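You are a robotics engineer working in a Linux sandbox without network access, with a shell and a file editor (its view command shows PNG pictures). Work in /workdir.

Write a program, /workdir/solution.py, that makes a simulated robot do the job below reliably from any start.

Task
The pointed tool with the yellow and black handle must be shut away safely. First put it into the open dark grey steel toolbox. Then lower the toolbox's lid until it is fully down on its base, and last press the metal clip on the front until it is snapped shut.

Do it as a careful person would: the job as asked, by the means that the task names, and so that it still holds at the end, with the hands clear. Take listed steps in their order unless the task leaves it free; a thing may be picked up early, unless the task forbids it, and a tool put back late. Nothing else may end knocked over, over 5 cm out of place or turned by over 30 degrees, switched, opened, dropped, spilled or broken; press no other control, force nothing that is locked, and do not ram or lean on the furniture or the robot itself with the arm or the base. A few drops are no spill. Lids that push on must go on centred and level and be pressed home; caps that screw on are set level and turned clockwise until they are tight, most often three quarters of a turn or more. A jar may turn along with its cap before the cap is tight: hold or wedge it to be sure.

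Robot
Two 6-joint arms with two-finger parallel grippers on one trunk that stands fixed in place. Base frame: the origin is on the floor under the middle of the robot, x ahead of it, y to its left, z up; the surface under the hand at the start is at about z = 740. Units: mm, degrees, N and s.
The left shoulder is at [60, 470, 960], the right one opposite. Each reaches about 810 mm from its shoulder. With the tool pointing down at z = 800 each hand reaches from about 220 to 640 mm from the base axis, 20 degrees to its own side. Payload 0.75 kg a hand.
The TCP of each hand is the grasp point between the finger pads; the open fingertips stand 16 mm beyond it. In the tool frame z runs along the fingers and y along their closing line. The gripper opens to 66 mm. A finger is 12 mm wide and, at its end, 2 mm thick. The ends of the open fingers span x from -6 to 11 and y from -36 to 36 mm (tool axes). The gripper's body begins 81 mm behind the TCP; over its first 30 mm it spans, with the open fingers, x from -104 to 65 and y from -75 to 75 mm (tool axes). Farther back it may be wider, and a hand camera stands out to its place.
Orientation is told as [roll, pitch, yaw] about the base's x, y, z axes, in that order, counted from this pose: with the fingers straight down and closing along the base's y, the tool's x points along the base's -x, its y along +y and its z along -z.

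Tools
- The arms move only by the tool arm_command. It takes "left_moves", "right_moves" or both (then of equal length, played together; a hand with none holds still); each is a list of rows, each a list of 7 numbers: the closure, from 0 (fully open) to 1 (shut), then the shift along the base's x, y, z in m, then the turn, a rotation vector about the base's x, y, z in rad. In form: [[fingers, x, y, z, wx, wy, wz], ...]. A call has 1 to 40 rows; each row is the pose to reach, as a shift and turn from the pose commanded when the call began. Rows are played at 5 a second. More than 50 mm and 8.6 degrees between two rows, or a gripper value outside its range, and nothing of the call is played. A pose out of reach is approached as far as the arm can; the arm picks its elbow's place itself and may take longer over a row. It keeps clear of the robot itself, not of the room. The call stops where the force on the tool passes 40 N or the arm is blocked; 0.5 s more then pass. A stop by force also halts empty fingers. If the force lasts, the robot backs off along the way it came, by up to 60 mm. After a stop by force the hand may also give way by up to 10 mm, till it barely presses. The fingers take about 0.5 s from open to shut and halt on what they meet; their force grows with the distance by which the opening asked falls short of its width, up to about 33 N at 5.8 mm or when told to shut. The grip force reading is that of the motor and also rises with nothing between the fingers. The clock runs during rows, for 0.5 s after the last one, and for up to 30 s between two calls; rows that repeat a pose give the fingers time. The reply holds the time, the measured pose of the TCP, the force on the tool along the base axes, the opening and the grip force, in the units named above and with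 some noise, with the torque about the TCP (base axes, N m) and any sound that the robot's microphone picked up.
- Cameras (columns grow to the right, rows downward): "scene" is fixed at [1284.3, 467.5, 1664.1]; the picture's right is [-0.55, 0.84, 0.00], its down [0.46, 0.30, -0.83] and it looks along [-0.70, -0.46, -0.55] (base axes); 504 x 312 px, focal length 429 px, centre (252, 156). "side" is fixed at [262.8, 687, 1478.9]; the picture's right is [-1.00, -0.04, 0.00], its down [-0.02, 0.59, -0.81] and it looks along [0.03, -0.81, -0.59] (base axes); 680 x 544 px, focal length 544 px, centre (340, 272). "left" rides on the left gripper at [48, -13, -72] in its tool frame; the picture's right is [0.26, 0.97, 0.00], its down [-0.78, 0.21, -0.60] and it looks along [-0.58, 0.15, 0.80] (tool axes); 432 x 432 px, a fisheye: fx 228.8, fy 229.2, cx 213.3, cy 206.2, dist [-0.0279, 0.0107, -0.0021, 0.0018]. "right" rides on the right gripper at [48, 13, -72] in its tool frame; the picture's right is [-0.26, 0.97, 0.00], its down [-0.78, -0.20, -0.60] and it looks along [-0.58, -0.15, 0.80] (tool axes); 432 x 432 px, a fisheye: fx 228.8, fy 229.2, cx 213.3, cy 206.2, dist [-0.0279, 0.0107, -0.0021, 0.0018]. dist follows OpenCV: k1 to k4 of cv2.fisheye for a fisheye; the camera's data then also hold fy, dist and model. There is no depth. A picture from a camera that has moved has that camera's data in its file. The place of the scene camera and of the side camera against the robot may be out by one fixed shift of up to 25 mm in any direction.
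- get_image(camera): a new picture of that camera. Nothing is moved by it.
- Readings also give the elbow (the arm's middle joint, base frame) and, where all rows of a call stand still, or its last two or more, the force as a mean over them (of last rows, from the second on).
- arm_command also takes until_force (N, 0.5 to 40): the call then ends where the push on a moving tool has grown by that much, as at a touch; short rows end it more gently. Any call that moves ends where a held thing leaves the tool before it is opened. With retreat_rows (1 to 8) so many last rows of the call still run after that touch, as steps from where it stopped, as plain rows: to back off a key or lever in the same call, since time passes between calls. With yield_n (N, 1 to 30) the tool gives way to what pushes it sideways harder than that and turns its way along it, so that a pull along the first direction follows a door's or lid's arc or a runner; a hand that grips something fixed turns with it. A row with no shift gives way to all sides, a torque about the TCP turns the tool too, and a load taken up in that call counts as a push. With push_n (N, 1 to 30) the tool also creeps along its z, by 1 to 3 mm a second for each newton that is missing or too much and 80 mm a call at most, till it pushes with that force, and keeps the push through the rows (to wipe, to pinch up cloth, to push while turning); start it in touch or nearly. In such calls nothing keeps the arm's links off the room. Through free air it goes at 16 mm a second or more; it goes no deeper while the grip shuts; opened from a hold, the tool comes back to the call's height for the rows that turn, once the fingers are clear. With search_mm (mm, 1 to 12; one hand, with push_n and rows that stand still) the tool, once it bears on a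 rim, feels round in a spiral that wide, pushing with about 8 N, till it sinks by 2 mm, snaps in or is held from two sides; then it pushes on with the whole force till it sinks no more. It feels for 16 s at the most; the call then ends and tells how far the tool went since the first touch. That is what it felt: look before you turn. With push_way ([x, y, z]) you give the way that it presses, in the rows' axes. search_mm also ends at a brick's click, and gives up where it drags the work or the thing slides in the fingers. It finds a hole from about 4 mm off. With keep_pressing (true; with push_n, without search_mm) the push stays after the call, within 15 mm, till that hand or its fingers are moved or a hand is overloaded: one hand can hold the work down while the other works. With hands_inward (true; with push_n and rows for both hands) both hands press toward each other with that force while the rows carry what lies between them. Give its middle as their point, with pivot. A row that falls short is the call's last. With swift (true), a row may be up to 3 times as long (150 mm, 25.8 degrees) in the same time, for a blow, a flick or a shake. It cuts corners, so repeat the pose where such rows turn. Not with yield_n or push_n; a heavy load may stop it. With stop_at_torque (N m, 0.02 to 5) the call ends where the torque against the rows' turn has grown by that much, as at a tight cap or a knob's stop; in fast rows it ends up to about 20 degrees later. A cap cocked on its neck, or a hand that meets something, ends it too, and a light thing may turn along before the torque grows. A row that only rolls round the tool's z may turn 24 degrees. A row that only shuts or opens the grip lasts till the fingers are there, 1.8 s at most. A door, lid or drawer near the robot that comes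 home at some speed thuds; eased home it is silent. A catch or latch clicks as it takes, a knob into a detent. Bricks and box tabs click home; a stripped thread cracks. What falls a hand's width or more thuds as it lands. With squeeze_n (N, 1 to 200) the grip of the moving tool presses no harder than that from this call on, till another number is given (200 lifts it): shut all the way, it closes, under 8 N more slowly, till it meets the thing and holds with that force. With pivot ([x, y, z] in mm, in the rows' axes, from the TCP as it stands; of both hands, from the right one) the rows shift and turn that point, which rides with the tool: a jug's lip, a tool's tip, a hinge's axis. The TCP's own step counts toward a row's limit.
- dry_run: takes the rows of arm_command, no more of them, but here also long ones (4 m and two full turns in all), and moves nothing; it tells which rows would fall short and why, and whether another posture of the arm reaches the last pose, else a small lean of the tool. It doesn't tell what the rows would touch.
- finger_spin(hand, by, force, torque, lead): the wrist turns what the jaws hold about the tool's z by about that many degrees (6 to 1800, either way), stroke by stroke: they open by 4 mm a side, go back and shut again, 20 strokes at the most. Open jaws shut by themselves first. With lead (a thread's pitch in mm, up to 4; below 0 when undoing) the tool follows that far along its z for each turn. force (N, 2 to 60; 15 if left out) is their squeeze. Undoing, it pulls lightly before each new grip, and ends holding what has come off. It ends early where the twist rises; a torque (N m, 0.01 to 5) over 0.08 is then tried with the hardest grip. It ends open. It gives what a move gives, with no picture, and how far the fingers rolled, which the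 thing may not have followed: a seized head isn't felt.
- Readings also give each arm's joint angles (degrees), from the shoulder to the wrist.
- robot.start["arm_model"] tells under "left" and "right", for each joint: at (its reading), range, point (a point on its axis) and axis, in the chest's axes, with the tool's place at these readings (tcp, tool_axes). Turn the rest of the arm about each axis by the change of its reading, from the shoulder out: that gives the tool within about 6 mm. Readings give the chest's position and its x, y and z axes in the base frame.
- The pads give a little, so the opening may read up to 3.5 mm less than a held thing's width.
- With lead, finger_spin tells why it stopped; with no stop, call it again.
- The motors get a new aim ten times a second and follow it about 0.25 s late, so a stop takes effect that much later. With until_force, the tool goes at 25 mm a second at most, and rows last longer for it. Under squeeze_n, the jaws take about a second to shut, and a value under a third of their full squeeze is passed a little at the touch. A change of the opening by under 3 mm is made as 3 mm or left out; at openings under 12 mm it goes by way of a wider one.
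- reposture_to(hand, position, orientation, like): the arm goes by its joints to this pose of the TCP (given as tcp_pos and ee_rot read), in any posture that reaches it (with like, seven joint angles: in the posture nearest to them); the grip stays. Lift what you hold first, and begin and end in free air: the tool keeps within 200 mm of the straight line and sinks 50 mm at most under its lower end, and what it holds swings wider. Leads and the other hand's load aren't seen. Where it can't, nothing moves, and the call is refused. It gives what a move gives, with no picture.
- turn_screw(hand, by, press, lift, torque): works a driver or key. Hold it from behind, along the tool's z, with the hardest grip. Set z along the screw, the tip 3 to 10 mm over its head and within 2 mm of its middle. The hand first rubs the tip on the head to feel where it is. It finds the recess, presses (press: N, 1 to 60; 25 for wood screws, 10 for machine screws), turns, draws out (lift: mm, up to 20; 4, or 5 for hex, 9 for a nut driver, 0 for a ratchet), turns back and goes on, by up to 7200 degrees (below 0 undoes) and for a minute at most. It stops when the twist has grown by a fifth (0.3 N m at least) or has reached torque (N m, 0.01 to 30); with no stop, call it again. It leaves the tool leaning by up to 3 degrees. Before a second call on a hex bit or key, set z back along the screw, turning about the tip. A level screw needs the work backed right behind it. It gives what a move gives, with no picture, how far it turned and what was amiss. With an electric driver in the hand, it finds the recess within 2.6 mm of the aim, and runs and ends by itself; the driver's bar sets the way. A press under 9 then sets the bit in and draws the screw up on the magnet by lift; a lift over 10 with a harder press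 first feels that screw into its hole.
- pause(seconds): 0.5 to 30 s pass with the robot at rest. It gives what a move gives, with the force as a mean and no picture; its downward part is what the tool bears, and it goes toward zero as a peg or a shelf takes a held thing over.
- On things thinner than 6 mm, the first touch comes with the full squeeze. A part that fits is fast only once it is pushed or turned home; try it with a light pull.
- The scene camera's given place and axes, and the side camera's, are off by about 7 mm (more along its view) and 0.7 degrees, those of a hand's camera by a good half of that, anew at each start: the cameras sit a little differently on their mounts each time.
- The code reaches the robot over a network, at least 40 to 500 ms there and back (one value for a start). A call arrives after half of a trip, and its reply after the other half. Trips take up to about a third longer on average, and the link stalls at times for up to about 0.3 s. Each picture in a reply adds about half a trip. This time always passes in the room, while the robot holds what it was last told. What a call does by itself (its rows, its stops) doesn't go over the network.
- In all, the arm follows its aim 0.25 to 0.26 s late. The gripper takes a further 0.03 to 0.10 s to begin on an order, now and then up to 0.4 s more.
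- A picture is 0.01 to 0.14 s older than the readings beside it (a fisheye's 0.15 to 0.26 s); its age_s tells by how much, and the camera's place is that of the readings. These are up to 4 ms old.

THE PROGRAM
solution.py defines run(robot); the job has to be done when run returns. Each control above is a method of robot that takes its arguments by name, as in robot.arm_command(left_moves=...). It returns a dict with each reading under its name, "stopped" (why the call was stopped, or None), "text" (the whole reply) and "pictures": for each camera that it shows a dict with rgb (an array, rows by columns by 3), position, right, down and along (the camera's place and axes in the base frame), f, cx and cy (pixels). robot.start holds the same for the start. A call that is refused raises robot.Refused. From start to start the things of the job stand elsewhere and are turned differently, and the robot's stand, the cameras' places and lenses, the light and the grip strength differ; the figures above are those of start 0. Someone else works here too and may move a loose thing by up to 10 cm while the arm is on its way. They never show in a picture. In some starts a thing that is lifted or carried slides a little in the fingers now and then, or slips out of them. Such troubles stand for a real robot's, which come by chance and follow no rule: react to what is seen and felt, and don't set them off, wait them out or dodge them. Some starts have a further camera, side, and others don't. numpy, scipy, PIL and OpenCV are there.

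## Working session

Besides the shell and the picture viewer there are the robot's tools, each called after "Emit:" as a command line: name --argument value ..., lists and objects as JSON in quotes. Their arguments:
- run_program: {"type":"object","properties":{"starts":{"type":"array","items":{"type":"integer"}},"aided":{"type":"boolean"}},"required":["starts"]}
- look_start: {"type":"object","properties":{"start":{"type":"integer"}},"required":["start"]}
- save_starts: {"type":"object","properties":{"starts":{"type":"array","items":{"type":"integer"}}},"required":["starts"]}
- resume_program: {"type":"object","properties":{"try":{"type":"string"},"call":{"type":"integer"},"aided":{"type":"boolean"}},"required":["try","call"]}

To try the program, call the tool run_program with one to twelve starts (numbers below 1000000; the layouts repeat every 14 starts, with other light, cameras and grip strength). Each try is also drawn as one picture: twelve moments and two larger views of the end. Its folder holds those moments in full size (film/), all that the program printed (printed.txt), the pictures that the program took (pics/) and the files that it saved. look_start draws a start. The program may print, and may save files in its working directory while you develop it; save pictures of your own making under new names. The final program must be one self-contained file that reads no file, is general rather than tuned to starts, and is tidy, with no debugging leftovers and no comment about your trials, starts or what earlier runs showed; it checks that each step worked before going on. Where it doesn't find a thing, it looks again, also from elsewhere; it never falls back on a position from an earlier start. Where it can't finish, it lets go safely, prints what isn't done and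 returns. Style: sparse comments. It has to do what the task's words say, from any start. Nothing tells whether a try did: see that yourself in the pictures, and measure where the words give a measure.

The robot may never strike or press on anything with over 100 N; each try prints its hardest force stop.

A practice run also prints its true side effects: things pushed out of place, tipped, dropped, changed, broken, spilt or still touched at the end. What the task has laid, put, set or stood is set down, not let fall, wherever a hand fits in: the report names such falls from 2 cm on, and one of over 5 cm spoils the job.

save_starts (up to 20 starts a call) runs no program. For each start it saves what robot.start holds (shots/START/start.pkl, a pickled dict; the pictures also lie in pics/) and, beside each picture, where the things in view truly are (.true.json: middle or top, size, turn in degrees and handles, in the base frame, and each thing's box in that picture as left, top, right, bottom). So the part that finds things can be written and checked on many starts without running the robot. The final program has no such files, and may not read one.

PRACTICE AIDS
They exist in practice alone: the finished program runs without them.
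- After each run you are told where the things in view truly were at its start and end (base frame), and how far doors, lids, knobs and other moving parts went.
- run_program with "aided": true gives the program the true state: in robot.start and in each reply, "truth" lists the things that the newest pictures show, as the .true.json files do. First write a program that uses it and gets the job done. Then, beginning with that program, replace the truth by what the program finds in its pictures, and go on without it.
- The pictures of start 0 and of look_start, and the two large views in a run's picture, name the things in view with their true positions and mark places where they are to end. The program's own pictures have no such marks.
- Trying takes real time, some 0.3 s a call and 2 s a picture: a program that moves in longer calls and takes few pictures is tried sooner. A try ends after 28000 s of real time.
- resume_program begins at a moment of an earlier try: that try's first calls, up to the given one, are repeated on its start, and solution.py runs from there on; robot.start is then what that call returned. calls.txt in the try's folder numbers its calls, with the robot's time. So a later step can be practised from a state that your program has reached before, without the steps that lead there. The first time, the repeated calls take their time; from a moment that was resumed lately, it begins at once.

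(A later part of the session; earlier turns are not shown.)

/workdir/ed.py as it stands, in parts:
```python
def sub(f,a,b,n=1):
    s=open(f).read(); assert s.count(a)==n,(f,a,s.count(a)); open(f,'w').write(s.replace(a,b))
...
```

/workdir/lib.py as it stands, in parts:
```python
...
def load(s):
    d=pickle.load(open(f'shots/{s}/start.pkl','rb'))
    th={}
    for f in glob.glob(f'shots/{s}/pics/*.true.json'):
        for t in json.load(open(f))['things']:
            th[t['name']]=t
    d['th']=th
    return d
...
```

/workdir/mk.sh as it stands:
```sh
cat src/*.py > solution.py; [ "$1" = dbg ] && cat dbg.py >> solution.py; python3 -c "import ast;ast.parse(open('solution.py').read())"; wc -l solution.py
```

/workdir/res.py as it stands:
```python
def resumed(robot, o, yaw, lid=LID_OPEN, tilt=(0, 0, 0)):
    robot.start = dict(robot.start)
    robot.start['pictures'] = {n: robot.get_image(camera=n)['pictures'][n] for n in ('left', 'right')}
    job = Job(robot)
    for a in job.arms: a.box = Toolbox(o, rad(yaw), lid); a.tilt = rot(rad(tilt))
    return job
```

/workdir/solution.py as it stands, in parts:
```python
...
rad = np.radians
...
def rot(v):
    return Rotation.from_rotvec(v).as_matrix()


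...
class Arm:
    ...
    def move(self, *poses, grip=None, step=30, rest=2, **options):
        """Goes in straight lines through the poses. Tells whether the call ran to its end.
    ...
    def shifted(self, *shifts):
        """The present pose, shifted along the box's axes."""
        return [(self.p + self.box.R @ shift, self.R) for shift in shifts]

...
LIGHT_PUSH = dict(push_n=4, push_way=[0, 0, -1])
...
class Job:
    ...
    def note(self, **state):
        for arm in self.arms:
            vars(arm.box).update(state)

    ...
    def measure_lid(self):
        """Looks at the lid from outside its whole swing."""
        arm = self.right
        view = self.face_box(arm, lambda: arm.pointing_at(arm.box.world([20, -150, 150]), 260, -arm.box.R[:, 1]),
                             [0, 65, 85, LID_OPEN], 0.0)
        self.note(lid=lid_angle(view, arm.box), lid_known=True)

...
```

```bash
cd /workdir && sed -n 1,330p src/d_job.py
```

```text
# ---------------------------------------------------------------- the job

MEETING = np.array([390.0, 90.0, 985.0])
LID_GRIP = -195.0
LATCH_UP = 12.0
LIGHT_PUSH = dict(push_n=4, push_way=[0, 0, -1])


def clear_of_rim(pose):
    return backed(raised(pose, 80), 85)


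def dipped(dip):
    """Fingers toward the box's back and so many degrees down, closing along its length."""
    return frame([np.cos(rad(dip)), 0, -np.sin(rad(dip))], -UP)


def lid_pose(angle, lean, short=0, up=24):
    """Open fingers around the lid's front edge, in the box frame."""
    out = np.interp(angle, [26, 55, 85, LID_OPEN], [190, 183, 183, 192]) + short
    lean = rad(np.interp(angle, [20, 45, LID_OPEN], [0, 5, lean]))
    dip = rad(angle + np.interp(angle, [0, 26], [10, -2]))
    z = np.array([np.cos(lean) * np.cos(dip), np.sin(lean), -np.cos(lean) * np.sin(dip)])
    return on_lid(out, LID_GRIP, up, angle), frame(z, -LEFT)


def rim_pose(depth, height):
    """The lower fingertip so far behind the box's front and so high over its rim, in the box frame."""
    R = lid_pose(0, 0)[1]
    tip = np.array([depth - HALF_X, LID_GRIP + 17, RIM + height])
    return tip - 16 * R[:, 2] + 33 * R[:, 1] * np.sign(R[2, 1]), R


def pinch_pose(angle, steep, lean):
    """Fingers at both edges of the clip, in the box frame."""
    dip = np.interp(angle, [LATCH_UP, LATCH_OPEN], [54, steep])
    return on_latch(76, 0, 8, angle), rot(AHEAD * rad(lean)) @ dipped(dip)


def press_pose(front, dip, swing):
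    """The fingertips so far in front of the shut clip's upper end, in the box frame."""
    R = rot(UP * rad(swing)) @ dipped(dip)
    return on_latch(78, 0, 15 + front, 0) - 16 * R[:, 2], R


class Job:
    def __init__(self, robot):
        self.robot = robot
        self.arms = self.left, self.right = Arm(robot, "left"), Arm(robot, "right")
        self.left.other, self.right.other = self.right, self.left
        self.fixed = [name for name in robot.start["pictures"] if name not in ("left", "right")]
        self.watched = None  # a fixed camera's name and the box as it shows there
        self.room = None
        self.picked_at = None
        self.tried = []
        self.shove = 36

    def fixed_view(self, name):
        return View(self.robot.get_image(camera=name)["pictures"][name])

    @staticmethod
    def park(arm):
        arm.travel((np.array([310.0, 400.0 * arm.side, 1060.0]), DOWN), within=40, grip=0.0)

    # ---- the box

    def find_box(self):
        views = {name: self.fixed_view(name) for name in self.fixed}
        for shift in (100, 100, None):
            score, box, name = max(((*search_box(view), name) for name, view in views.items()), key=lambda f: f[0])
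            if score > 0.25:
                break
            if shift is None:
                raise Failed("the open toolbox is nowhere to be seen")
            for arm in self.arms:
                arm.move((arm.p + shift * arm.side * LEFT, arm.R))
            views = {**{name: self.fixed_view(name) for name in self.fixed}, **{a.name: a.look() for a in self.arms}}
        self.watched = (name, box) if name in self.fixed else None
        for arm in self.arms:
            arm.box = Toolbox([*box.origin[:2], TABLE], box.yaw)
        for arm in self.arms:
            arm.sight_box(20)

    def follow_box(self):
        """Tells whether the box has been moved, and if so moves both arms' boxes along."""
        if self.watched is None or not self.right.box.lid_known:
            return False
        name, was = self.watched
        was.lid, was.latch = self.right.box.lid, self.right.box.latch
        view = self.fixed_view(name)
        stayed = fit_box(view, was, was.origin + UP * RIM, np.r_[5, 5, 5, rad([0.8] * 3)], 0)[1]
        score, now = search_box(view, was)
        if score < max(stayed + 0.06, 0.28):
            return False
        self.watched = name, now
        for arm in self.arms:
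            arm.box = arm.box.moved((now.origin - was.origin) * [1, 1, 0], now.yaw - was.yaw)
        return True

    def face_box(self, arm, pose_of, lids=None, grip=None):
        """Goes to a pose near the box and measures the box from there, from farther back if need be."""
        for back in (0, 50, 110):
            arm.travel(backed(pose_of(), back), grip=grip)
            if self.follow_box():
                arm.travel(backed(pose_of(), back))
            view, fits = arm.sight_box(12 + back / 5, lids, 0.33 - back / 1600)
            if fits:
                return view
        raise Failed("the toolbox does not show where it should")

    def look_inside(self, y=-120):
        arm = self.right
        return self.face_box(arm, lambda: arm.pointing_at(arm.box.world([10, y, 0]), 290, -arm.box.R[:, 1]), grip=0.0)

    def note(self, **state):
        for arm in self.arms:
            vars(arm.box).update(state)

    # ---- the tool

    def viewpoints(self):
        for name in self.fixed:
            yield self.fixed_view(name)
        for arm, x, y in ((self.left, 400, 230), (self.left, 330, 60), (self.right, 280, -180), (self.left, 480, 420),
                          (self.right, 340, -400)):
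            try:
                arm.travel(arm.pointing_at(np.array([x, y, TABLE]), 300), within=40, grip=0.0)
            except Failed:
                continue
            yield arm.look()

    @staticmethod
    def plan_grasp(arm, middle, axis):
        axis = unit(axis * [1, 1, 0])
        solids = [PLATFORM, *arm.box.obstacles()]
        points = skin(52)
        body = points[points[:, 2] < -40]
        options = []
        for side, roll, pitch in itertools.product((1, -1), (0, -8, 8, -16, 16, -25, 25), range(-40, 41, 10)):
            R = rot(axis * rad(roll)) @ astride(side * axis, -UP) @ rot(LEFT * rad(pitch))
            p = middle + 19 * side * axis + (tip_depth(R, 40) - 9.5) * R[:, 2] / R[2, 2]
            room = min(clearance(points @ R.T + p, solids), (body @ R[2]).min() + 19)
            turn = norm(rotvec(R @ arm.R.T))
            if room > 0:
                cost = (roll / 7) ** 2 + (pitch / 14) ** 2 + over(30, room, 6) + 0.6 * turn - side * arm.side
                pose = p, arm.tilt.T @ R
                options.append((cost, [pose, backed(pose, 130)], pose))
        return arm.easiest(options)

    def hover(self, middle, axis):
        """Brings the better hand over the tool. Gives that arm and the tool as its camera shows it, or None."""
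        for _ in range(3):
            plans = [(*self.plan_grasp(arm, middle, axis), arm) for arm in self.arms]
            _, pose, arm = min(plans, key=lambda plan: plan[0] + 2 * (plan[2] is self.left))
            if pose is None:
                return None
            if norm(arm.other.p - middle) < 330:
                self.park(arm.other)
            arm.travel(backed(pose, 130), grip=0.0)
            seen = find_tool(arm.sight_box()[0], lying(TABLE + 12, 14))
            if seen is None:
                return None
            change = norm(seen[0] - middle) + 100 * norm(np.cross(seen[1], axis))
            middle, axis = seen[:2]
            if change < 45:
                return arm, middle, axis
        return None

    def pick(self, arm, middle, axis):
        """Closes in on the tool, looking at each height, and lifts it."""
        for stand_off in (50, 14, 0, 0):
            pose = self.plan_grasp(arm, middle, axis)[1]
            if pose is None:
                raise Failed("the hand finds no room at the tool")
            if stand_off:
                arm.go(backed(pose, stand_off), within=3, grip=0.2, step=15)
            elif arm.force[2] < 11 and arm.p[2] > pose[0][2] + 3:
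                arm.move(pose, grip=0.4, step=5)
            else:
                break
            view = arm.look()
            view.turn(arm.tilt)
            seen = find_tool(view, lying(middle[2], 10))
            if seen is None and stand_off == 50:
                raise Failed("the tool has gone from under the hand")
            if seen is not None:
                if norm(seen[0] - middle) + 100 * norm(np.cross(seen[1], axis)) > 35:
                    raise Failed("the tool has moved under the hand")
                middle, axis = seen[0], seen[1] * np.sign(seen[1] @ axis)
        arm.grasp(middle, arm.tilt.T @ axis)
        self.picked_at = middle, unit(axis * [1, 1, 0])
        arm.move(backed(arm.pose, 40), raised(backed(arm.pose, 40), 60), step=20)
        arm.check_hold()

    def fetch(self):
        for view in self.viewpoints():
            seen = find_tool(view, lying(TABLE + 12, 14))
            found = None if seen is None else self.hover(*seen[:2])
            if found is not None:
                return self.pick(*found)
        raise Failed("the tool is nowhere to be seen within reach")

    def hand_over(self):
        giver, taker = self.left, self.right
        middle, axis = giver.tool
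        free_end = axis * np.sign(middle @ axis)
        giver.travel((MEETING, astride(AHEAD, -LEFT) @ astride(free_end, UP).T))
        giver.check_hold()
        middle, axis = giver.p + giver.R @ giver.tool[0], giver.R @ giver.tool[1]
        taken = (giver.p - middle) @ axis
        offset = np.clip(taken - np.copysign(40, taken), -33, 33)
        for stand_off in (120, 50, 0, 0, 0):
            R = astride(axis * np.sign(axis[0]), -giver.R[:, 2])
            pose = backed((middle + offset * axis, R), stand_off + 7)
            if stand_off == 120:
                taker.travel(pose, grip=0.0)
            else:
                taker.go(pose, within=3, step=20 if stand_off else 10)
            seen = find_tool(taker.look(), near(middle, axis, 10 + stand_off / 6, 8))
            if seen is not None:
                middle, axis = seen[0], seen[1] * np.sign(seen[1] @ axis)
            elif stand_off == 50:
                raise Failed("the right hand does not see the tool in the left")
            if not stand_off and norm((middle + offset * axis - taker.p) @ taker.R - [0, 0, 7]) < 6:
                break
        taker.grasp(middle, axis)
        giver.release(0.0)
        giver.move(backed(giver.pose, 110), step=20)
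        taker.check_hold()

    def plan_place(self, steady=0.0):
        """Where and how the right hand can lay the tool on the box's floor, in the box frame."""
        arm = self.right
        middle, axis = arm.tool
        lengths = np.linspace(-45, TIP, 16)
        tool, radii = middle + lengths[:, None] * axis, np.where(lengths < 50, HANDLE_RADIUS, 3)
        hand = skin(38)
        now = arm.box.R.T @ arm.tilt @ arm.R
        shifts = block(np.arange(-60, 81, 5), np.arange(-180, 181, 10), (0,))
        limits = np.array(self.room.shape) - 1

        def floor(points):
            cells = np.clip(((points[..., :2] + [HALF_X, HALF_Y]) / CELL).astype(int), 0, limits)
            return self.room[cells[..., 0], cells[..., 1]]

        def walls(points):
            return ([HALF_X - WALL, HALF_Y - WALL] - np.abs(points[..., :2])).min(-1)

        options = []
        pitches = {0, -7 * round(np.degrees(axis[2]) / 7)}
        for side, yaw, roll, pitch in itertools.product((1, -1), (0, -15, 15), range(-24, 25, 8), pitches):
            R = arm.laying(rot(UP * rad(yaw)) @ LEFT * side, roll, pitch)
            places = shifts + UP * (WALL + max(13 - (R @ middle)[2], tip_depth(R, 36) + 1))
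            parts = hand @ R.T
            height = parts[:, 2] + places[0, 2]
            laid, low, inside = (places[:, None] + v for v in (tool @ R.T, parts[height < 55], parts[height < RIM + 15]))
            to_lid = HALF_X - places[:, 0] - (parts[:, 0] - 0.25 * np.maximum(height - RIM, 0)).max()
            room = np.minimum.reduce([walls(inside).min(1), (walls(laid) - radii).min(1), to_lid])
            cost = (over(22, room, 5) + over(12, (floor(laid) - radii).min(1), 8) + over(14, floor(low).min(1), 4)
                    + (roll / 18) ** 2 + (yaw / 25) ** 2 + (pitch / 12) ** 2 + steady * (1 - now[:, 0] @ R[:, 0])
                    + sum(over(30, norm(places - place, axis=1), 8) for place in self.tried))
            reach = norm(arm.box.world(places - 200 * R[:, 2]) - arm.shoulder, axis=1)
            for i in np.argsort(cost + over(reach, 500, 25))[:6]:
                pose = arm.aim(places[i], R)
                if room[i] > 0:
                    options.append((cost[i], [pose, clear_of_rim(pose)], (places[i], R)))
        return arm.choose(options, "a free place in the toolbox")

    def put_down(self):
        arm = self.right
        place = self.plan_place()
        self.face_box(arm, lambda: clear_of_rim(arm.aim(*place)))
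        arm.check_hold()
        place = self.plan_place(steady=2.5)
        if norm(rotvec(arm.aim(*place)[1] @ arm.R.T)) > 0.5:
            self.face_box(arm, lambda: clear_of_rim(arm.aim(*place)))
        arm.go(clear_of_rim(arm.aim(*place)))
        arm.go(raised(arm.aim(*place), 70), step=15)
        arm.move(raised(arm.aim(*place), 25), step=12)
        self.tried.append(place[0])
        arm.lay(arm.aim(*place))
        arm.move(raised(arm.aim(*place), 90), clear_of_rim(arm.aim(*place)), step=20)

    def tool_is_in(self, view):
        box = self.right.box
        seen = find_tool(view, lying(box.origin[2] + 22, 18))
        if seen is None:
            return False
        ends = box.local([seen[0] - 40 * seen[1], seen[0] + 40 * seen[1]])
        return (np.abs(ends) < [HALF_X, HALF_Y, RIM - 40]).all()

    def stow_tool(self):
        if self.left.tool is None and self.right.tool is None:
            view = self.look_inside()
            if self.tool_is_in(view) or self.picked_at is not None and self.tool_is_in(self.look_inside(20)):
                return
            self.room = floor_room(view, self.right.box)
            self.fetch()
        if self.left.tool is not None:
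            self.hand_over()
        self.put_down()
        if not any(self.tool_is_in(self.look_inside(y)) for y in (-120, -60, -170)):
            raise Failed("the tool does not show in the toolbox")

    # ---- the lid

    def measure_lid(self):
        """Looks at the lid from outside its whole swing."""
        arm = self.right
        view = self.face_box(arm, lambda: arm.pointing_at(arm.box.world([20, -150, 150]), 260, -arm.box.R[:, 1]),
                             [0, 65, 85, LID_OPEN], 0.0)
        self.note(lid=lid_angle(view, arm.box), lid_known=True)

    def reach_for_lid(self):
        """Puts the open fingers around the lid's edge. Gives the lean of the hand."""
        arm = self.right

        def ready(lean):
            return backed(arm.aim(*lid_pose(arm.box.lid, lean, 10, 20)), 65)

        def likely():
            return [LID_OPEN] if arm.box.lid > LID_OPEN - 4 else [arm.box.lid + a for a in (-4, 0, 4)]

        lean = arm.choose([((a / 35) ** 2, [ready(a)], a) for a in range(25, 81, 5)], "the lid")
        self.face_box(arm, lambda: (ready(lean)[0] + arm.box.R @ [-70, -25, 15], ready(lean)[1]), likely(), 0.0)
        arm.go(ready(lean), within=3, step=20)
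        arm.sight_box(6, likely())
        arm.go(ready(lean), within=3, step=10)
```

```bash
cd /workdir && sed -n '331,$p' src/d_job.py
```

```text
        self.note(lid_known=False)
        arm.go(arm.aim(*lid_pose(arm.box.lid, lean)), within=6, step=10)
        return lean

    def lower_lid(self):
        """The upper finger tips the lid over onto the lower one, which takes it down to the rim and slides out."""
        arm = self.right
        self.park(self.left)
        if not arm.box.lid_known:
            self.measure_lid()
        if arm.box.lid == 0:
            return
        lean = self.reach_for_lid()
        # The arm's error in height fades as its wrist swings round.
        seen, level = arm.box, (TABLE + 2 - arm.box.origin[2]) * UP
        for part in np.array_split(np.linspace(seen.lid, 26, 32)[1:], 3):
            poses = []
            for angle in part:
                arm.box = seen.moved(level * np.clip((seen.lid - angle) / 40, 0, 1))
                poses.append(arm.aim(*lid_pose(angle, lean)))
            if not arm.move(*poses):
                arm.settle(poses[-1], within=10)
        arm.go(arm.aim(*rim_pose(30, 40)), within=8, step=5)
        arm.move(rest=30, **LIGHT_PUSH)
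        arm.move(*arm.shifted([-30, -6, -8], [-56, -10, -8]), step=2.5, rest=0, **LIGHT_PUSH)
        arm.move(*arm.shifted([-12, 0, 12], [-25, 0, 60]), step=15)
        self.measure_lid()
        if arm.box.lid > 0:
            raise Failed("the lid is still up")

    # ---- the clip

    @staticmethod
    def plan_pinch(arm):
        solids = [PLATFORM, *arm.box.obstacles()[:3]]
        hand = skin(56)
        options = []
        for stance in itertools.product((60, 68, 76), np.array([0, -10, -20]) * arm.side):
            poses = [arm.aim(*pinch_pose(angle, *stance)) for angle in (LATCH_OPEN, LATCH_UP)]
            room = clearance(hand @ poses[0][1].T + poses[0][0], solids)
            cost = ((stance[0] - 66) / 10) ** 2 + (stance[1] / 10) ** 2 + over(28, room, 6)
            options.append((cost, [*poses, backed(poses[0], 70)], stance))
        return arm.easiest(options)

    def swing_clip(self):
        """Takes the clip by its edges and turns it up to the lid."""
        cost, stance, arm = min(((*self.plan_pinch(arm), arm) for arm in self.arms), key=lambda plan: plan[0])
        if stance is None:
            raise Failed("the clip is out of reach")

        def pinch(angle):
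            return arm.aim(*pinch_pose(angle, *stance))

        if norm(arm.other.p - pinch(LATCH_OPEN)[0]) < 300:
            self.park(arm.other)
        for _ in range(4):
            angle = latch_angle(self.face_box(arm, lambda: backed(pinch(arm.box.latch), 70), grip=0.0), arm.box)
            self.note(latch=angle)
            if angle < 2 * LATCH_UP:
                return
            arm.go(backed(pinch(angle), 35), within=3, step=15)
            arm.go(pinch(angle), step=10)
            arm.fingers(1.0, squeeze=10)
            if not 26 < arm.gap < 42:
                raise Failed("the fingers missed the clip")
            arm.move(*map(pinch, np.linspace(angle, LATCH_UP, int((angle - LATCH_UP) / 3) + 2)[1:]))
            arm.fingers(0.0)
            self.note(latch=LATCH_UP)
            arm.move(backed(arm.pose, 70), step=20)
        raise Failed("the clip does not stay up")

    def hold_lid(self):
        """Presses the lid down and draws it toward the front, so that the box stands against the push on the clip."""
        arm = self.right

        def spot():
            return arm.pointing_at(arm.box.world(on_lid(85, -118, 55, 0)), 16)

        self.face_box(arm, lambda: raised(spot(), 85), grip=0.0)
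        arm.go(raised(spot(), 12), within=5, grip=1.0, step=15)
        arm.move(spot(), step=4)
        if arm.bear_down(25, 25) and arm.lean(arm.p, -17 * arm.box.R[:, 0]):
            arm.bear_down(26, 5)
        if arm.force[2] < 12 or abs(arm.p[2] - spot()[0][2]) > 18:
            raise Failed("the lid is not felt fully down")

    def press_clip(self):
        arm = self.left
        solids = [PLATFORM, *arm.other.solids()]
        options = []
        for stance in itertools.product((45, 52, 60), (15, 0, -15, -30, -45)):
            poses = [arm.aim(*press_pose(front, *stance)) for front in (0, 45)]
            room = min(clearance(skin(10) @ R.T + p, solids) for p, R in poses)
            options.append((((stance[0] - 45) / 10) ** 2 + (stance[1] / 22) ** 2 + over(30, room, 6), poses, stance))
        stance = arm.choose(options, "the clip")

        def press(front):
            return arm.aim(*press_pose(front, *stance))

        self.note(latch=latch_angle(self.face_box(arm, lambda: backed(press(45), 35), grip=0.0), arm.box))
        if arm.box.latch > 2.5 * LATCH_UP:
            raise Failed("the clip has not been turned up")
        arm.go(press(42), within=3, grip=0.85, step=12)
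        arm.heard = ""
        arm.move(press(14), step=6)
        forward, forces = arm.box.R[:, 0], [3, 10, self.shove]
        for _ in range(15):
            front = (press(0)[0] - arm.p) @ forward
            if not forces or front < -16 or not arm.lean(press(front)[0], forces[0] * forward) or "click" in arm.heard:
                break
            if (arm.p - press(front)[0]) @ forward < 1 or len(forces) == 1:
                forces.pop(0)
        self.shove = min(self.shove + 8, 52)
        arm.withdraw()
        arm.move(backed(press(45), 35), step=15)
        self.note(latch=0)
        arm.fingers(0.0)
        view, fits = arm.sight_box()
        if "click" not in arm.heard or fits and latch_angle(view, arm.box) > LATCH_UP:
            raise Failed("the clip has not snapped shut")

    def snap_clip(self):
        if self.right.box.latch > 2 * LATCH_UP:
            self.swing_clip()
        self.hold_lid()
        self.press_clip()

    # ---- the whole

    def attempt(self, step, tries):
        """Does a step, and after a mishap takes it up again from where things stand."""
        for left in reversed(range(tries)):
            try:
                return step()
            except (Failed, self.robot.Refused):
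                self.withdraw()
                if not left:
                    raise

    def withdraw(self):
        for arm in self.arms:
            with contextlib.suppress(Failed, self.robot.Refused):
                arm.withdraw()

    def set_tool_aside(self, arm):
        options = []
        places = [self.picked_at, (arm.box.world([-175, -170, 12]), arm.box.R[:, 1])]
        for (place, way), side in itertools.product(places, (1, -1)):
            R = arm.laying(side * way)
            pose = place - R @ arm.tool[0], R
            options.append((0, [pose, raised(pose, 120)], pose))
        pose = arm.choose(options, "the table")
        arm.travel(raised(pose, 120))
        arm.go(raised(pose, 25), step=15)
        arm.lay(pose)
        arm.withdraw()

    def stand_back(self):
        for arm in self.arms:
            with contextlib.suppress(Failed, self.robot.Refused):
                if arm.tool is not None:
                    self.set_tool_aside(arm)
                if arm.box is not None:
                    self.park(arm)


def run(robot):
    job = Job(robot)
    steps = [("find the toolbox", job.find_box, 1), ("put the tool into the toolbox", job.stow_tool, 8),
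             ("lower the lid", job.lower_lid, 3), ("press the clip shut", job.snap_clip, 4)]
    try:
        while steps:
            job.attempt(*steps[0][1:])
            steps.pop(0)
        job.withdraw()
    except (Failed, robot.Refused) as trouble:
        print(f"Not done: {', '.join(step[0] for step in steps)} ({trouble})")
    job.stand_back()
```

```bash
cd /workdir && cat dbg.py ed.py lg.sh sm.sh res.py x.py; ls runs | tail -30
```

```text
# ---- development shim
import time as _time
np.set_printoptions(suppress=True, linewidth=200, precision=1)
_LOG = open('log.txt', 'w')
def log(*a):
    print(*a, file=_LOG, flush=True)
_T = {}; _REC = []
class _Spy:
    def __init__(s, r): s.r = r; s.start = r.start; s.Refused = r.Refused; s.n = 0; s.t = 0
    def __getattr__(s, k):
        f = getattr(s.r, k)
        def g(**kw):
            r = f(**kw); s.n += 1; _REC.append((s.n, k, kw, {a: b for a, b in r.items() if a not in ('pictures', 'truth')})); s.t = r.get('time_s', s.t)
            tr = r.get('truth') or []
            for t in (tr if isinstance(tr, list) else tr['things']): _T[t['name']] = t
            if r['stopped']: log('   STOP', s.n, r['stopped'][:130])
            for l in r['text'].splitlines():
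                if l.startswith('heard'): log('   HEARD', s.n, l)
            return r
        return g
def _wrap(cls, name, after):
    f = getattr(cls, name)
    def g(*a, **k):
        r = f(*a, **k); after(r, *a, **k); return r
    setattr(cls, name, g)
def _mv(r, s, *poses, **k):
    e = (s.p - poses[-1][0]) if poses else np.zeros(3)
    log(f' {s.robot.n} {s.name[0]} t{s.robot.t:.0f} p{s.p.round()} err{(e @ s.box.R).round()} gap{s.gap:.0f} F{(s.force @ s.box.R).round()} oF{(s.other.force @ s.box.R).round()} st{s.stretch(s.pose):.0f} q{np.degrees(s.q).round()}')
_wrap(Arm, 'move', _mv)
_refit = refit_box
_S = []
def refit_box(view, box, doubt):
    r = _refit(view, box, doubt); _S.append((int(box.lid), round(float(r[2]), 2))); return r
def _sb(r, s, *a, **k):
    log(f'  BOX {s.robot.n} {s.name} {s.box.origin.round()} yaw {np.degrees(s.box.yaw):.1f} tilt {np.degrees(rotvec(s.tilt))} {_S} mount {s.mount} {s.mount_score:.2f}'); _S.clear()
    v = r[0]; im = (255 * (cv2.resize(v.rgb, None, fx=2, fy=2) / 255.) ** .7).astype(np.uint8)
    P = shown_edges(v, s.box, s.p, np.zeros(6), 5)[0]
    for u in (v.pixels(P) + .5) * 2 - .5: cv2.circle(im, (int(round(u[0])), int(round(u[1]))), 1, (0, 255, 0), -1)
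    cv2.putText(im, f'{s.robot.n} {s.name}', (5, 30), 0, 1, (0, 255, 0), 2)
    cv2.imwrite(f'fit_{s.robot.n:03d}_{s.name}.jpg', im[:, :, ::-1])
    import pickle; pickle.dump((v.rgb, v.eye, v.axes, v.f, v.centre, v.bend, v.hand, s.box.origin, s.box.yaw, s.box.lid, s.box.latch), open(f'fit_{s.robot.n:03d}_{s.name}.pkl', 'wb'))
_wrap(Arm, 'sight_box', _sb)
_ft = find_tool
def find_tool(view, prior):
    r = _ft(view, prior)
    log('  TOOL', None if r is None else f'{r[0].round()} {(100 * r[1]).round()} {r[2]:.1f} {0 if view.hand is None else (r[0] - view.hand[0]) @ view.hand[1]}')
    return r
for _n in ('pick', 'hand_over', 'put_down', 'stow_tool', 'lower_lid', 'hold_lid', 'swing_clip', 'snap_clip', 'tool_is_in'):
    _wrap(Job, _n, lambda r, *a, _n=_n, **k: log('==', _n, r))
def _fi(s, *a):
    log('!!!! FAILED', a); Exception.__init__(s, *a)
Failed.__init__ = _fi
_la = latch_angle
def latch_angle(view, box):
    r = _la(view, box); log('  LATCH', r); return r
_sr = search_box
def search_box(view, *a):
    r = _sr(view, *a); log('  SEARCH', round(float(r[0]), 2), r[1].origin, round(float(np.degrees(r[1].yaw)), 1)); return r
_fb = fit_box
def fit_box(view, box, pivot, sigma, samples):
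    r = _fb(view, box, pivot, sigma, samples)
    return r
_wrap(Arm, 'check_hold', lambda r, s: log('  HELD', s.name, s.tool[0], (100 * s.tool[1]).round()))
def _pp(r, s, **k):
    log('  PLACE', r[0], 'z', r[1][:, 2] * 100, 'x', r[1][:, 0] * 100)
    cv2.imwrite('room.png', cv2.resize(np.clip(s.room * 8, 0, 255).astype(np.uint8), None, fx=6, fy=6, interpolation=0))
_wrap(Job, 'plan_place', _pp)
_run = run
def run(robot):
    t = _time.process_time()
    try: _run(_Spy(robot))
    except Exception:
        import traceback; log(traceback.format_exc()); print(traceback.format_exc()[-300:])
    log('cpu', _time.process_time() - t)
    import pickle; pickle.dump(({a: b for a, b in robot.start.items() if a not in ('pictures', 'truth')}, _REC), open('rec.pkl', 'wb'))
_lid = lid_angle
def lid_angle(view, box):
    r = _lid(view, box)
    log('  LID', r, [round(float(view.match(*shown_edges(view, box.with_lid(a), box.origin, np.zeros(6), 8), 1)), 2) for a in (0, 6, 12, 30, 50, 60, 70, 80, 90, 105, r)]); return r
def sub(f,a,b,n=1):
    s=open(f).read(); assert s.count(a)==n,(f,a,s.count(a)); open(f,'w').write(s.replace(a,b))
A,B,C,D='src/a_geom.py','src/b_view.py','src/c_arm.py','src/d_job.py'
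# lg.sh run [from-pattern] [to-pattern]
sed 's/np.float64//g; s/array//g; s/\. / /g; s/\.\]/]/g; s/\[ */[/g; s/  */ /g; s/ mount.*//' runs/$1/log.txt | sed -n "/${2:-.}/,/${3:-^cpu}/p" | cut -c1-150
# sm.sh runprefix : stops, failures, sounds
for d in runs/$1_start*; do echo "-- $d"; grep "STOP\|FAILED\|HEARD\|Error" $d/log.txt | sed 's/stopped in row//; s/the force on the tool passed its limit at//; s/(the readings.*//; s/; the comm.*//' | cut -c1-100 | tr '\n' ';' | sed 's/  */ /g'; echo; done

def resumed(robot, o, yaw, lid=LID_OPEN, tilt=(0, 0, 0)):
    robot.start = dict(robot.start)
    robot.start['pictures'] = {n: robot.get_image(camera=n)['pictures'][n] for n in ('left', 'right')}
    job = Job(robot)
    for a in job.arms: a.box = Toolbox(o, rad(yaw), lid); a.tilt = rot(rad(tilt))
    return job
def _run(robot):
    job = resumed(robot, [535,-101,742], -34.8, 105, [-5.4,2.2,3.3]); job.fixed = []
    job.note(lid_known=False)
    job.attempt(job.lower_lid, 3)
016_start23
016_start25
016_start26
016_start27
016_start29
017_start30
017_start31
017_start32
017_start33
017_start34
017_start35
018_start33
019_start33
020_start36
020_start37
020_start38
020_start39
020_start40
020_start41
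020_start42
020_start43
021_start39
022_start39
022_start43
022_start44
022_start45
022_start46
022_start47
022_start48
022_start49
```

```bash
cd /workdir && cat > t24.py <<'E'
import pickle,glob,sys,numpy as np
np.set_printoptions(suppress=True,linewidth=200,precision=0)
for d in sorted(glob.glob('runs/0[12][0-9]_start*')):
    if d<'runs/017': continue
    try: st,rec=pickle.load(open(d+'/rec.pkl','rb'))
    except Exception as e: continue
    for i,(n,k,kw,r) in enumerate(rec):
        if kw.get('push_n')==4 and rec[i-1][2].get('push_n')!=4:
            z=[rec[j][3]['right_tcp_pos'] for j in range(i-1,i+3)]
            f=[rec[j][3]['right_contact_force'] for j in range(i-1,i+3)]
            h=[[l for l in rec[j][3]['text'].splitlines() if l.startswith('heard')] for j in range(i,i+3)]
            print(d[5:],n,' '.join(str(np.array(a)) for a in z),'Fz',[round(a[2]) for a in f],[len(a) for a in h], [bool(rec[j][3]['stopped']) for j in range(i,i+3)])
E
python3 t24.py; sh lg.sh 022_start46 "== stow_tool" "== lower_lid"
```

```text
017_start30 69 [ 267. -222.  955.] [ 265. -219.  924.] [ 227. -187.  914.] [ 198. -164.  943.] Fz [0, 11, 8, -8] [0, 0, 0] [False, False, False]
017_start31 75 [ 280. -212.  946.] [ 282. -210.  935.] [ 242. -179.  924.] [ 213. -157.  956.] Fz [-11, 8, 7, -8] [0, 0, 1] [False, False, False]
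017_start32 80 [ 353. -290.  955.] [ 352. -289.  926.] [ 294. -283.  901.] [ 264. -281.  941.] Fz [3, 10, 5, -10] [0, 0, 0] [False, False, False]
017_start33 81 [ 314. -218.  971.] [ 313. -215.  911.] [ 271. -188.  904.] [ 242. -168.  935.] Fz [-2, 9, 6, -7] [0, 0, 1] [False, False, False]
017_start34 94 [ 308. -156.  949.] [ 305. -154.  929.] [ 265. -124.  918.] [ 234. -103.  945.] Fz [-1, 10, 8, -8] [0, 0, 0] [False, False, False]
017_start35 67 [ 354. -210.  952.] [ 353. -208.  924.] [ 311. -182.  913.] [ 282. -160.  944.] Fz [0, 10, 7, -8] [0, 0, 0] [False, False, False]
== stow_tool None
 82 l t179 p[312 398 1065] err[2 -2 5] gap66 F[12 -1 7] oF[11 8 4] st405 q[16 -18 107 0 92 14]
 83 r t183 p[536 -397 1094] err[-3 2 4] gap66 F[-18 3 -4] oF[10 -0 4] st518 q[-15 27 74 74 100 -90]
 SEARCH 0.45 [451.7 -123.3 732 ] -6.1
 BOX 85 right [450 -103 732] yaw -6.1 tilt [1.4 3.4 -3.2] [(105, 0.48)]
 86 r t188 p[604 -382 1071] err[0 -3 -0] gap66 F[-25 1 -3] oF[9 -1 2] st570 q[-11 44 51 78 99 -87]
 BOX 87 right [450 -103 732] yaw -6.1 tilt [1.4 3.4 -3.2] [(105, 0.0)]
 88 r t190 p[606 -379 1071] err[2 0 -0] gap66 F[-25 1 -4] oF[7 0 1] st571 q[-11 44 50 78 99 -87]
 89 r t192 p[608 -316 1043] err[1 -1 -5] gap66 F[9 -0 1] oF[6 -0 2] st560 q[-4 44 56 79 92 -91]
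 90 r t196 p[520 -304 1055] err[4 2 -4] gap66 F[19 2 3] oF[6 -0 1] st475 q[4 12 88 47 67 -106]
 91 r t199 p[436 -297 1041] err[-3 0 4] gap66 F[10 7 3] oF[6 -1 0] st355 q[30 -13 120 -22 32 -50]
 92 r t202 p[372 -291 992] err[-3 -0 9] gap66 F[3 1 4] oF[6 -1 0] st241 q[56 -10 144 -98 53 41]
 93 r t206 p[350 -276 952] err[3 -4 -0] gap66 F[2 -2 3] oF[6 -1 0] st227 q[66 8 147 -106 76 64]
 94 r t212 p[347 -272 926] err[0 0 0] gap64 F[-10 -6 15] oF[4 -0 0] st226 q[67 16 147 -108 79 72]
 95 r t218 p[293 -275 896] err[3 2 -22] gap66 F[2 4 4] oF[4 0 0] st214 q[80 23 150 -95 83 81]
 STOP 96 stopped in row 4 (right hand): the force on the tool passed its limit at 40 N (the readings are from after the stop) (hand on the 
 96 r t219 p[288 -279 902] err[20 -5 -54] gap66 F[-6 -8 13] oF[1 0 -1] st212 q[82 21 150 -93 84 80]
 97 r t227 p[376 -295 1127] err[-0 2 -10] gap66 F[-7 -4 -6] oF[1 -0 0] st464 q[29 -11 91 -0 81 -54]
 BOX 98 right [454 -109 736] yaw -6.1 tilt [4 0.2 -3.3] [(0, 0.43), (65, 0.29), (85, 0.32), (105, 0.27)]
 LID 0 [0.51, 0.45, 0.4, 0.31, 0.27, 0.28, 0.29, 0.29, 0.28, 0.29, 0.51]
== lower_lid NoneTraceback (most recent call last):
  File "/workdir/t24.py", line 9, in <module>
    z=[rec[j][3]['right_tcp_pos'] for j in range(i-1,i+3)]
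       ~~~~~~~~~^^^^^^^^^^^^^^^^^
KeyError: 'right_tcp_pos'
```

```bash
cd /workdir && sed -i "s/if d<'runs\/017': continue/if d<'runs\/020': continue/; s/if kw.get('push_n')==4 and/if kw.get('push_n')==4 and 'right_tcp_pos' in rec[i+2][3] and 'right_tcp_pos' in rec[i-1][3] and/" t24.py && python3 t24.py; python3 - <<'E'
import pickle
st,rec=pickle.load(open('/workdir/runs/022_start46/rec.pkl','rb'))
for n,k,kw,r in rec:
    if n in (94,95,96): print(n,r['text'][:900]);print()
E
```

```text
021_start39 19 [ 360. -194.  949.] [ 359. -190.  906.] [ 310. -168.  882.] [ 290. -155.  928.] Fz [-1, 9, 4, -8] [0, 0, 0] [False, False, False]
022_start39 70 [ 364. -203.  948.] [ 363. -199.  910.] [ 314. -178.  898.] [ 294. -163.  945.] Fz [-1, 10, 6, -9] [0, 1, 0] [False, False, False]
022_start43 68 [ 311. -253.  950.] [ 311. -250.  914.] [ 267. -231.  895.] [ 247. -217.  945.] Fz [0, 8, 6, -9] [0, 1, 0] [False, False, False]
022_start44 79 [ 270. -204.  949.] [ 269. -202.  923.] [ 223. -175.  904.] [ 203. -159.  951.] Fz [0, 12, 5, -10] [0, 0, 0] [False, False, False]
022_start45 97 [ 284. -200.  948.] [ 283. -197.  931.] [ 235. -172.  919.] [ 215. -156.  965.] Fz [0, 10, 5, -8] [0, 1, 0] [False, False, False]
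022_start46 94 [ 350. -276.  952.] [ 347. -272.  926.] [ 293. -275.  896.] [ 288. -279.  902.] Fz [3, 15, 4, 13] [0, 0, 0] [False, False, True]
022_start47 119 [ 318. -198.  948.] [ 316. -195.  908.] [ 268. -173.  896.] [ 247. -160.  944.] Fz [0, 9, 4, -8] [0, 1, 0] [False, False, False]
022_start48 75 [ 308. -137.  951.] [ 306. -134.  926.] [ 257. -110.  907.] [237. -95. 951.] Fz [-2, 10, 5, -8] [0, 0, 0] [False, False, False]
022_start49 107 [ 360. -187.  950.] [ 358. -183.  921.] [ 310. -160.  900.] [ 289. -147.  947.] Fz [-2, 10, 5, -8] [0, 0, 0] [False, False, False]
94 time_s: 212.2
left_tcp_pos: [310.7, 398.2, 1065.4]
left_ee_rot: [0.0, 0.9, -1.7]
left_contact_force: [4.1, -0.9, 0.2]
left_mean force: [4.29, -0.95, 0.26]
left_ft_torque: [-0.01, 0.02, -0.02]
left_finger_gap: 65.9
left_grip_force: 0.1
left_joint angles: [15.8, -18.0, 0.0, 107.7, 0.3, 91.2, 14.1]
left_elbow: [25.0, 480.1, 1264.1]
right_tcp_pos: [347.3, -272.4, 925.5]
right_ee_rot: [-84.4, 2.4, 87.3]
right_contact_force: [-10.1, -4.8, 15.2]
right_mean force: [-4.68, -2.06, 7.78]
right_ft_torque: [-0.24, 1.19, -0.2]
right_finger_gap: 64.4
right_grip_force: 0.0
right_joint angles: [66.9, 15.9, 0.0, 147.3, -107.7, 79.0, 71.5]
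right_elbow: [115.0, -342.0, 1232.2]
right joints allow a turn about the tool's z of: [100.0, -240.0]
chest position: [-0.5, 0.0, 960.1]
chest axes: [[1.0, 0.0, 0.0004], [0.0, 1.0, -0.0001], [-0.0004, 0.0001, 1.0]]

95 time_s: 217.8
left_tcp_pos: [310.4, 398.3, 1066.0]
left_ee_rot: [0.0, 0.9, -1.7]
left_contact_force: [3.5, -0.3, 0.2]
left_ft_torque: [-0.02, 0.04, -0.02]
left_finger_gap: 65.9
left_grip_force: 0.0
left_joint angles: [15.8, -18.1, 0.0, 107.7, 0.3, 91.2, 14.1]
left_elbow: [25.0, 480.1, 1264.1]
right_tcp_pos: [293.3, -274.6, 895.7]
right_ee_rot: [-83.9, 1.3, 86.9]
right_contact_force: [2.6, 4.1, 4.2]
right_ft_torque: [0.02, 0.45, 0.13]
right_finger_gap: 65.9
right_grip_force: 0.1
right_joint angles: [80.4, 22.6, 0.0, 149.9, -95.4, 83.2, 81.1]
right_elbow: [87.7, -302.0, 1213.8]
right joints allow a turn about the tool's z of: [90.0, -20.0]
chest position: [-0.1, -0.1, 960.1]
chest axes: [[1.0, 0.0, 0.0], [0.0, 1.0, 0.0], [0.0, 0.0, 1.0]]

96 time_s: 219.3
left_tcp_pos: [310.4, 398.3, 1066.0]
left_ee_rot: [0.0, 0.9, -1.7]
left_contact_force: [0.6, 0.2, -0.9]
left_ft_torque: [-0.12, -0.26, -0.01]
left_finger_gap: 65.9
left_grip_force: 0.0
left_joint angles: [15.8, -18.1, 0.0, 107.7, 0.3, 91.2, 14.1]
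left_elbow: [25.0, 480.1, 1264.1]
right_tcp_pos: [287.7, -279.2, 901.8]
right_ee_rot: [-84.4, 1.1, 85.7]
right_contact_force: [-6.4, -7.3, 12.8]
right_ft_torque: [-0.01, 0.74, -0.08]
right_finger_gap: 65.9
right_grip_force: 0.0
right_joint angles: [81.8, 21.2, 0.0, 150.3, -92.9, 83.9, 80.4]
right_elbow: [83.0, -307.9, 1218.2]
right joints allow a turn about the tool's z of: [90.0, -30.0]
chest position: [-0.1, -0.1, 960.1]
chest axes: [[1.0, 0.0, 0.0], [0.0, 1.0, 0.0], [0.0, 0.0, 1.0]]
stops so far: 1, the hardest at 40 N
stopped in row 4 (right hand): the force on the tool passed its limit at 40 N (the readings are from after the 
```

```bash
cd /workdir && ls runs/022_start46 runs/022_start46/film; cat runs/022_start46/calls.txt | sed -n 88,100p | cut -c1-200
```

```text
runs/022_start46:
calls.txt
film
film.png
fit_003_left.jpg
fit_003_left.pkl
fit_004_right.jpg
fit_004_right.pkl
fit_007_right.jpg
fit_007_right.pkl
fit_011_left.jpg
fit_011_left.pkl
fit_025_right.jpg
fit_025_right.pkl
fit_028_right.jpg
fit_028_right.pkl
fit_031_left.jpg
fit_031_left.pkl
fit_065_right.jpg
fit_065_right.pkl
fit_081_right.jpg
fit_081_right.pkl
fit_085_right.jpg
fit_085_right.pkl
fit_087_right.jpg
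fit_087_right.pkl
fit_098_right.jpg
fit_098_right.pkl
fit_101_right.jpg
fit_101_right.pkl
fit_112_right.jpg
fit_112_right.pkl
fit_115_right.jpg
fit_115_right.pkl
fit_131_left.jpg
fit_131_left.pkl
fit_142_left.jpg
fit_142_left.pkl
log.txt
pics
printed.txt
rec.pkl
room.png
solution.py

runs/022_start46/film:
00_0s.png
01_18s.png
02_40s.png
03_58s.png
04_73s.png
05_104s.png
06_137s.png
07_171s.png
08_196s.png
09_235s.png
10_286s.png
11_333s.png
88 189.7 s arm_command
89 192.3 s arm_command
90 195.7 s arm_command
91 198.9 s arm_command
92 202.1 s arm_command
93 205.5 s arm_command
94 212.2 s arm_command
95 217.8 s arm_command
96 219.3 s arm_command
97 227.0 s arm_command
98 227.2 s get_image
99 234.8 s arm_command
100 235.1 s get_image
```

```bash
cd /workdir && cat > x.py <<'E'
def _run(robot):
    for n in ('scene','side','left','right'):
        try:
            p=robot.get_image(camera=n)['pictures'][n]
            cv2.imwrite(f'now_{n}.png',np.asarray(p['rgb'])[:,:,::-1])
        except Exception as e: print(n,e)
    for rows in ([[0,0,0,0.03,0,0,0]],[[0,-0.02,0,0,0,0,0]],[[0,0,0,-0.02,0,0,0]],[[0,-0.02,0,0.04,0,0,0]]):
        try: print(rows, robot.r.dry_run(right_moves=rows)['text'][:300])
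        except Exception as e: print(rows,e)
E
sh mk.sh dbg; cat res.py x.py >> solution.py
```

```text
1431 solution.py
```

Emit:
resume_program --try "022_start46" --call 96

```text
start 46: the program ran to its end; ended at 222 s after 8 calls; force stops 1, the hardest at 40 N; side effects: none; picture: runs/023_start46/film.png
truly, at the start (base frame, mm): punch-down tool middle [408.0, 221.0, 752.0], turned 153.0 degrees; steel toolbox middle [457.0, -105.0, 807.0], turned -97.0 degrees; steel toolbox lid middle [615.0, -124.0, 970.0], turned to 105.0 degrees (shut 0.0, open 105.0); toolbox latch middle [296.0, -152.0, 809.0], turned to 70.0 degrees (shut 0.0, open 70.0); wire nut middle [401.0, -274.0, 755.0], turned -90.0 degrees; wire nut middle [405.0, -240.0, 755.0], turned -96.0 degrees; pull grip box middle [432.0, -178.0, 764.0], turned -99.0 degrees; screwdriver middle [377.0, -153.0, 756.0], turned -98.0 degrees; outlet box middle [469.0, -3.0, 778.0], turned -97.0 degrees; cable tie roll middle [465.0, 70.0, 753.0], turned -98.0 degrees; wall plate middle [474.0, -87.0, 747.0], turned -94.0 degrees
truly, at the end (base frame, mm): steel toolbox middle [457.0, -105.0, 807.0], turned -97.0 degrees; steel toolbox lid middle [457.0, -105.0, 904.0], turned to -0.0 degrees (shut 0.0, open 105.0); toolbox latch middle [296.0, -152.0, 809.0], turned to 70.0 degrees (shut 0.0, open 70.0); keystone jack middle [566.0, -420.0, 755.0], turned -98.0 degrees; keystone jack middle [567.0, -451.0, 755.0], turned -107.0 degrees; keystone jack middle [571.0, -487.0, 755.0], turned -114.0 degrees; keystone jack middle [618.0, -422.0, 755.0], turned -108.0 degrees; keystone jack middle [616.0, -455.0, 755.0], turned -97.0 degrees; jacks bin middle [615.0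, -460.0, 762.0], turned -90.0 degrees; white test lead middle [551.0, 374.0, 743.0]; white lead second plug middle [532.0, 523.0, 746.0], turned 0.0 degrees; keystone jack middle [620.0, -491.0, 755.0], turned -65.0 degrees; white lead first plug middle [572.0, 498.0, 746.0], turned 0.0 degrees
truly, parts that move: steel toolbox lid turns from 0 (shut) to 105 (open) degrees: 105 at the start, -0 to 105 on the way, -0 at the end; toolbox latch turns from 0 (shut) to 70 (open) degrees: 70 at the start, 70 to 70 on the way, 70 at the end; insert press handle slides from 0 (shut) to 62 (open) mm: -0 at the start, -0 to -0 on the way, -0 at the end; cell tester test button slides from 0 (shut) to 3 (open) mm: -0 at the start, -0 to -0 on the way, -0 at the end
[[0, 0, 0, 0.03, 0, 0, 0]] every row is in reach
[[0, -0.02, 0, 0, 0, 0, 0]] right hand would fall short: row 1 (row 1: the arm would meet the robot's body; short by 13.0 mm and 0.0 degrees; no clear posture reaches the last pose from here; it does with the tool turned by [-1.0, -15.0, 0.0] degrees about the base axes)
[[0, 0, 0, -0.02, 0, 0, 0]] every row is in reach
[[0, -0.02, 0, 0.04, 0, 0, 0]] every row is in reach
```

```bash
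cd /workdir && ls runs/023_start46; python3 -c "
import cv2,numpy as np,glob
ims=[cv2.imread(f) for f in sorted(glob.glob('runs/023_start46/now_*.png'))]
print([i.shape for i in ims])
ims=[cv2.resize(i,(int(i.shape[1]*620/i.shape[0]),620),interpolation=cv2.INTER_CUBIC) for i in ims[2:]]
cv2.imwrite('v/a.png',np.hstack(ims))"
```

```text
calls.txt
film
film.png
log.txt
now_left.png
now_right.png
now_scene.png
now_side.png
pics
printed.txt
rec.pkl
solution.py
[(432, 432, 3), (432, 432, 3), (312, 504, 3), (544, 680, 3)]
```

View /workdir/v/a.png

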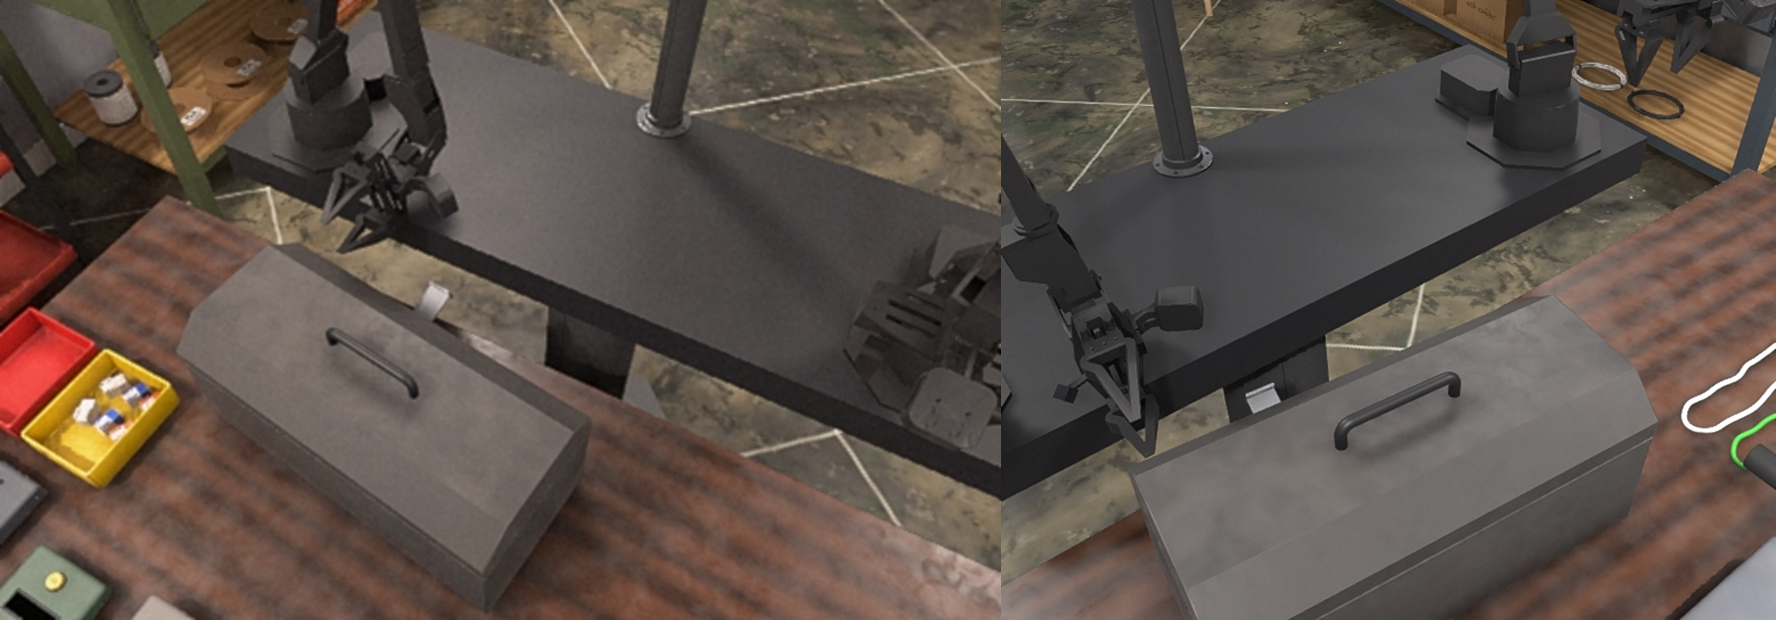

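```bash
cd /workdir && python3 - <<'E'
from ed import *
sub(D,'''        arm.move(*arm.shifted([-30, -6, -8], [-56, -10, -8]), step=2.5, rest=0, **LIGHT_PUSH)
        arm.move(*arm.shifted([-12, 0, 12], [-25, 0, 60]), step=15)
''','''        self.slide_out()
''')
sub(D,'''        arm.move(rest=30, **LIGHT_PUSH)
        self.slide_out()
''','''        self.slide_out()
''')
sub(D,'''    def lower_lid(self):
''','''    def slide_out(self):
        """Feels for the rim and draws the lower finger out along it; the wrist rises to stay off the platform."""
        arm = self.right
        arm.move(rest=30, **LIGHT_PUSH)
        edge, (free, R) = arm.shifted([-30, -6, -8], [-48, -10, -7])
        arm.move(edge, (free, rot(arm.box.R[:, 1] * rad(14)) @ R), step=2.5, rest=0, **LIGHT_PUSH)
        arm.move(*arm.shifted([-4, 0, 22], [-22, 0, 60]), step=15)

    def lower_lid(self):
''')
E
for s in 46 43 45 47 39; do sh lg.sh 022_start$s "== stow_tool" "== lower_lid" | grep BOX | tail -2 | head -1; done
cat > x.py <<'E'
_CASES = {347: ([450,-103,732],-6.1,[1.4,3.4,-3.2])}
def _run(robot):
    job = resumed(robot, [450,-103,742], -6.1, 105, [1.4,3.4,-3.2]); job.fixed = []
    job.note(lid_known=False)
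    job.slide_out()
    job.measure_lid()
E
sh mk.sh dbg; cat res.py x.py >> solution.py
```

```text
 BOX 87 right [450 -103 732] yaw -6.1 tilt [1.4 3.4 -3.2] [(105, 0.0)]
 BOX 58 right [482 -149 754] yaw -34.2 tilt [-3.3 3.6 1.3] [(105, 0.48)]
 BOX 89 right [458 -103 730] yaw -37.2 tilt [5.6 -2.4 -2.5] [(105, 0.41)]
 BOX 110 right [489 -97 754] yaw -34.7 tilt [-6.2 0.6 3.4] [(105, 0.42)]
 BOX 63 right [535 -101 753] yaw -34.8 tilt [-5.4 2.6 3.1] [(105, 0.37)]
1437 solution.py
```

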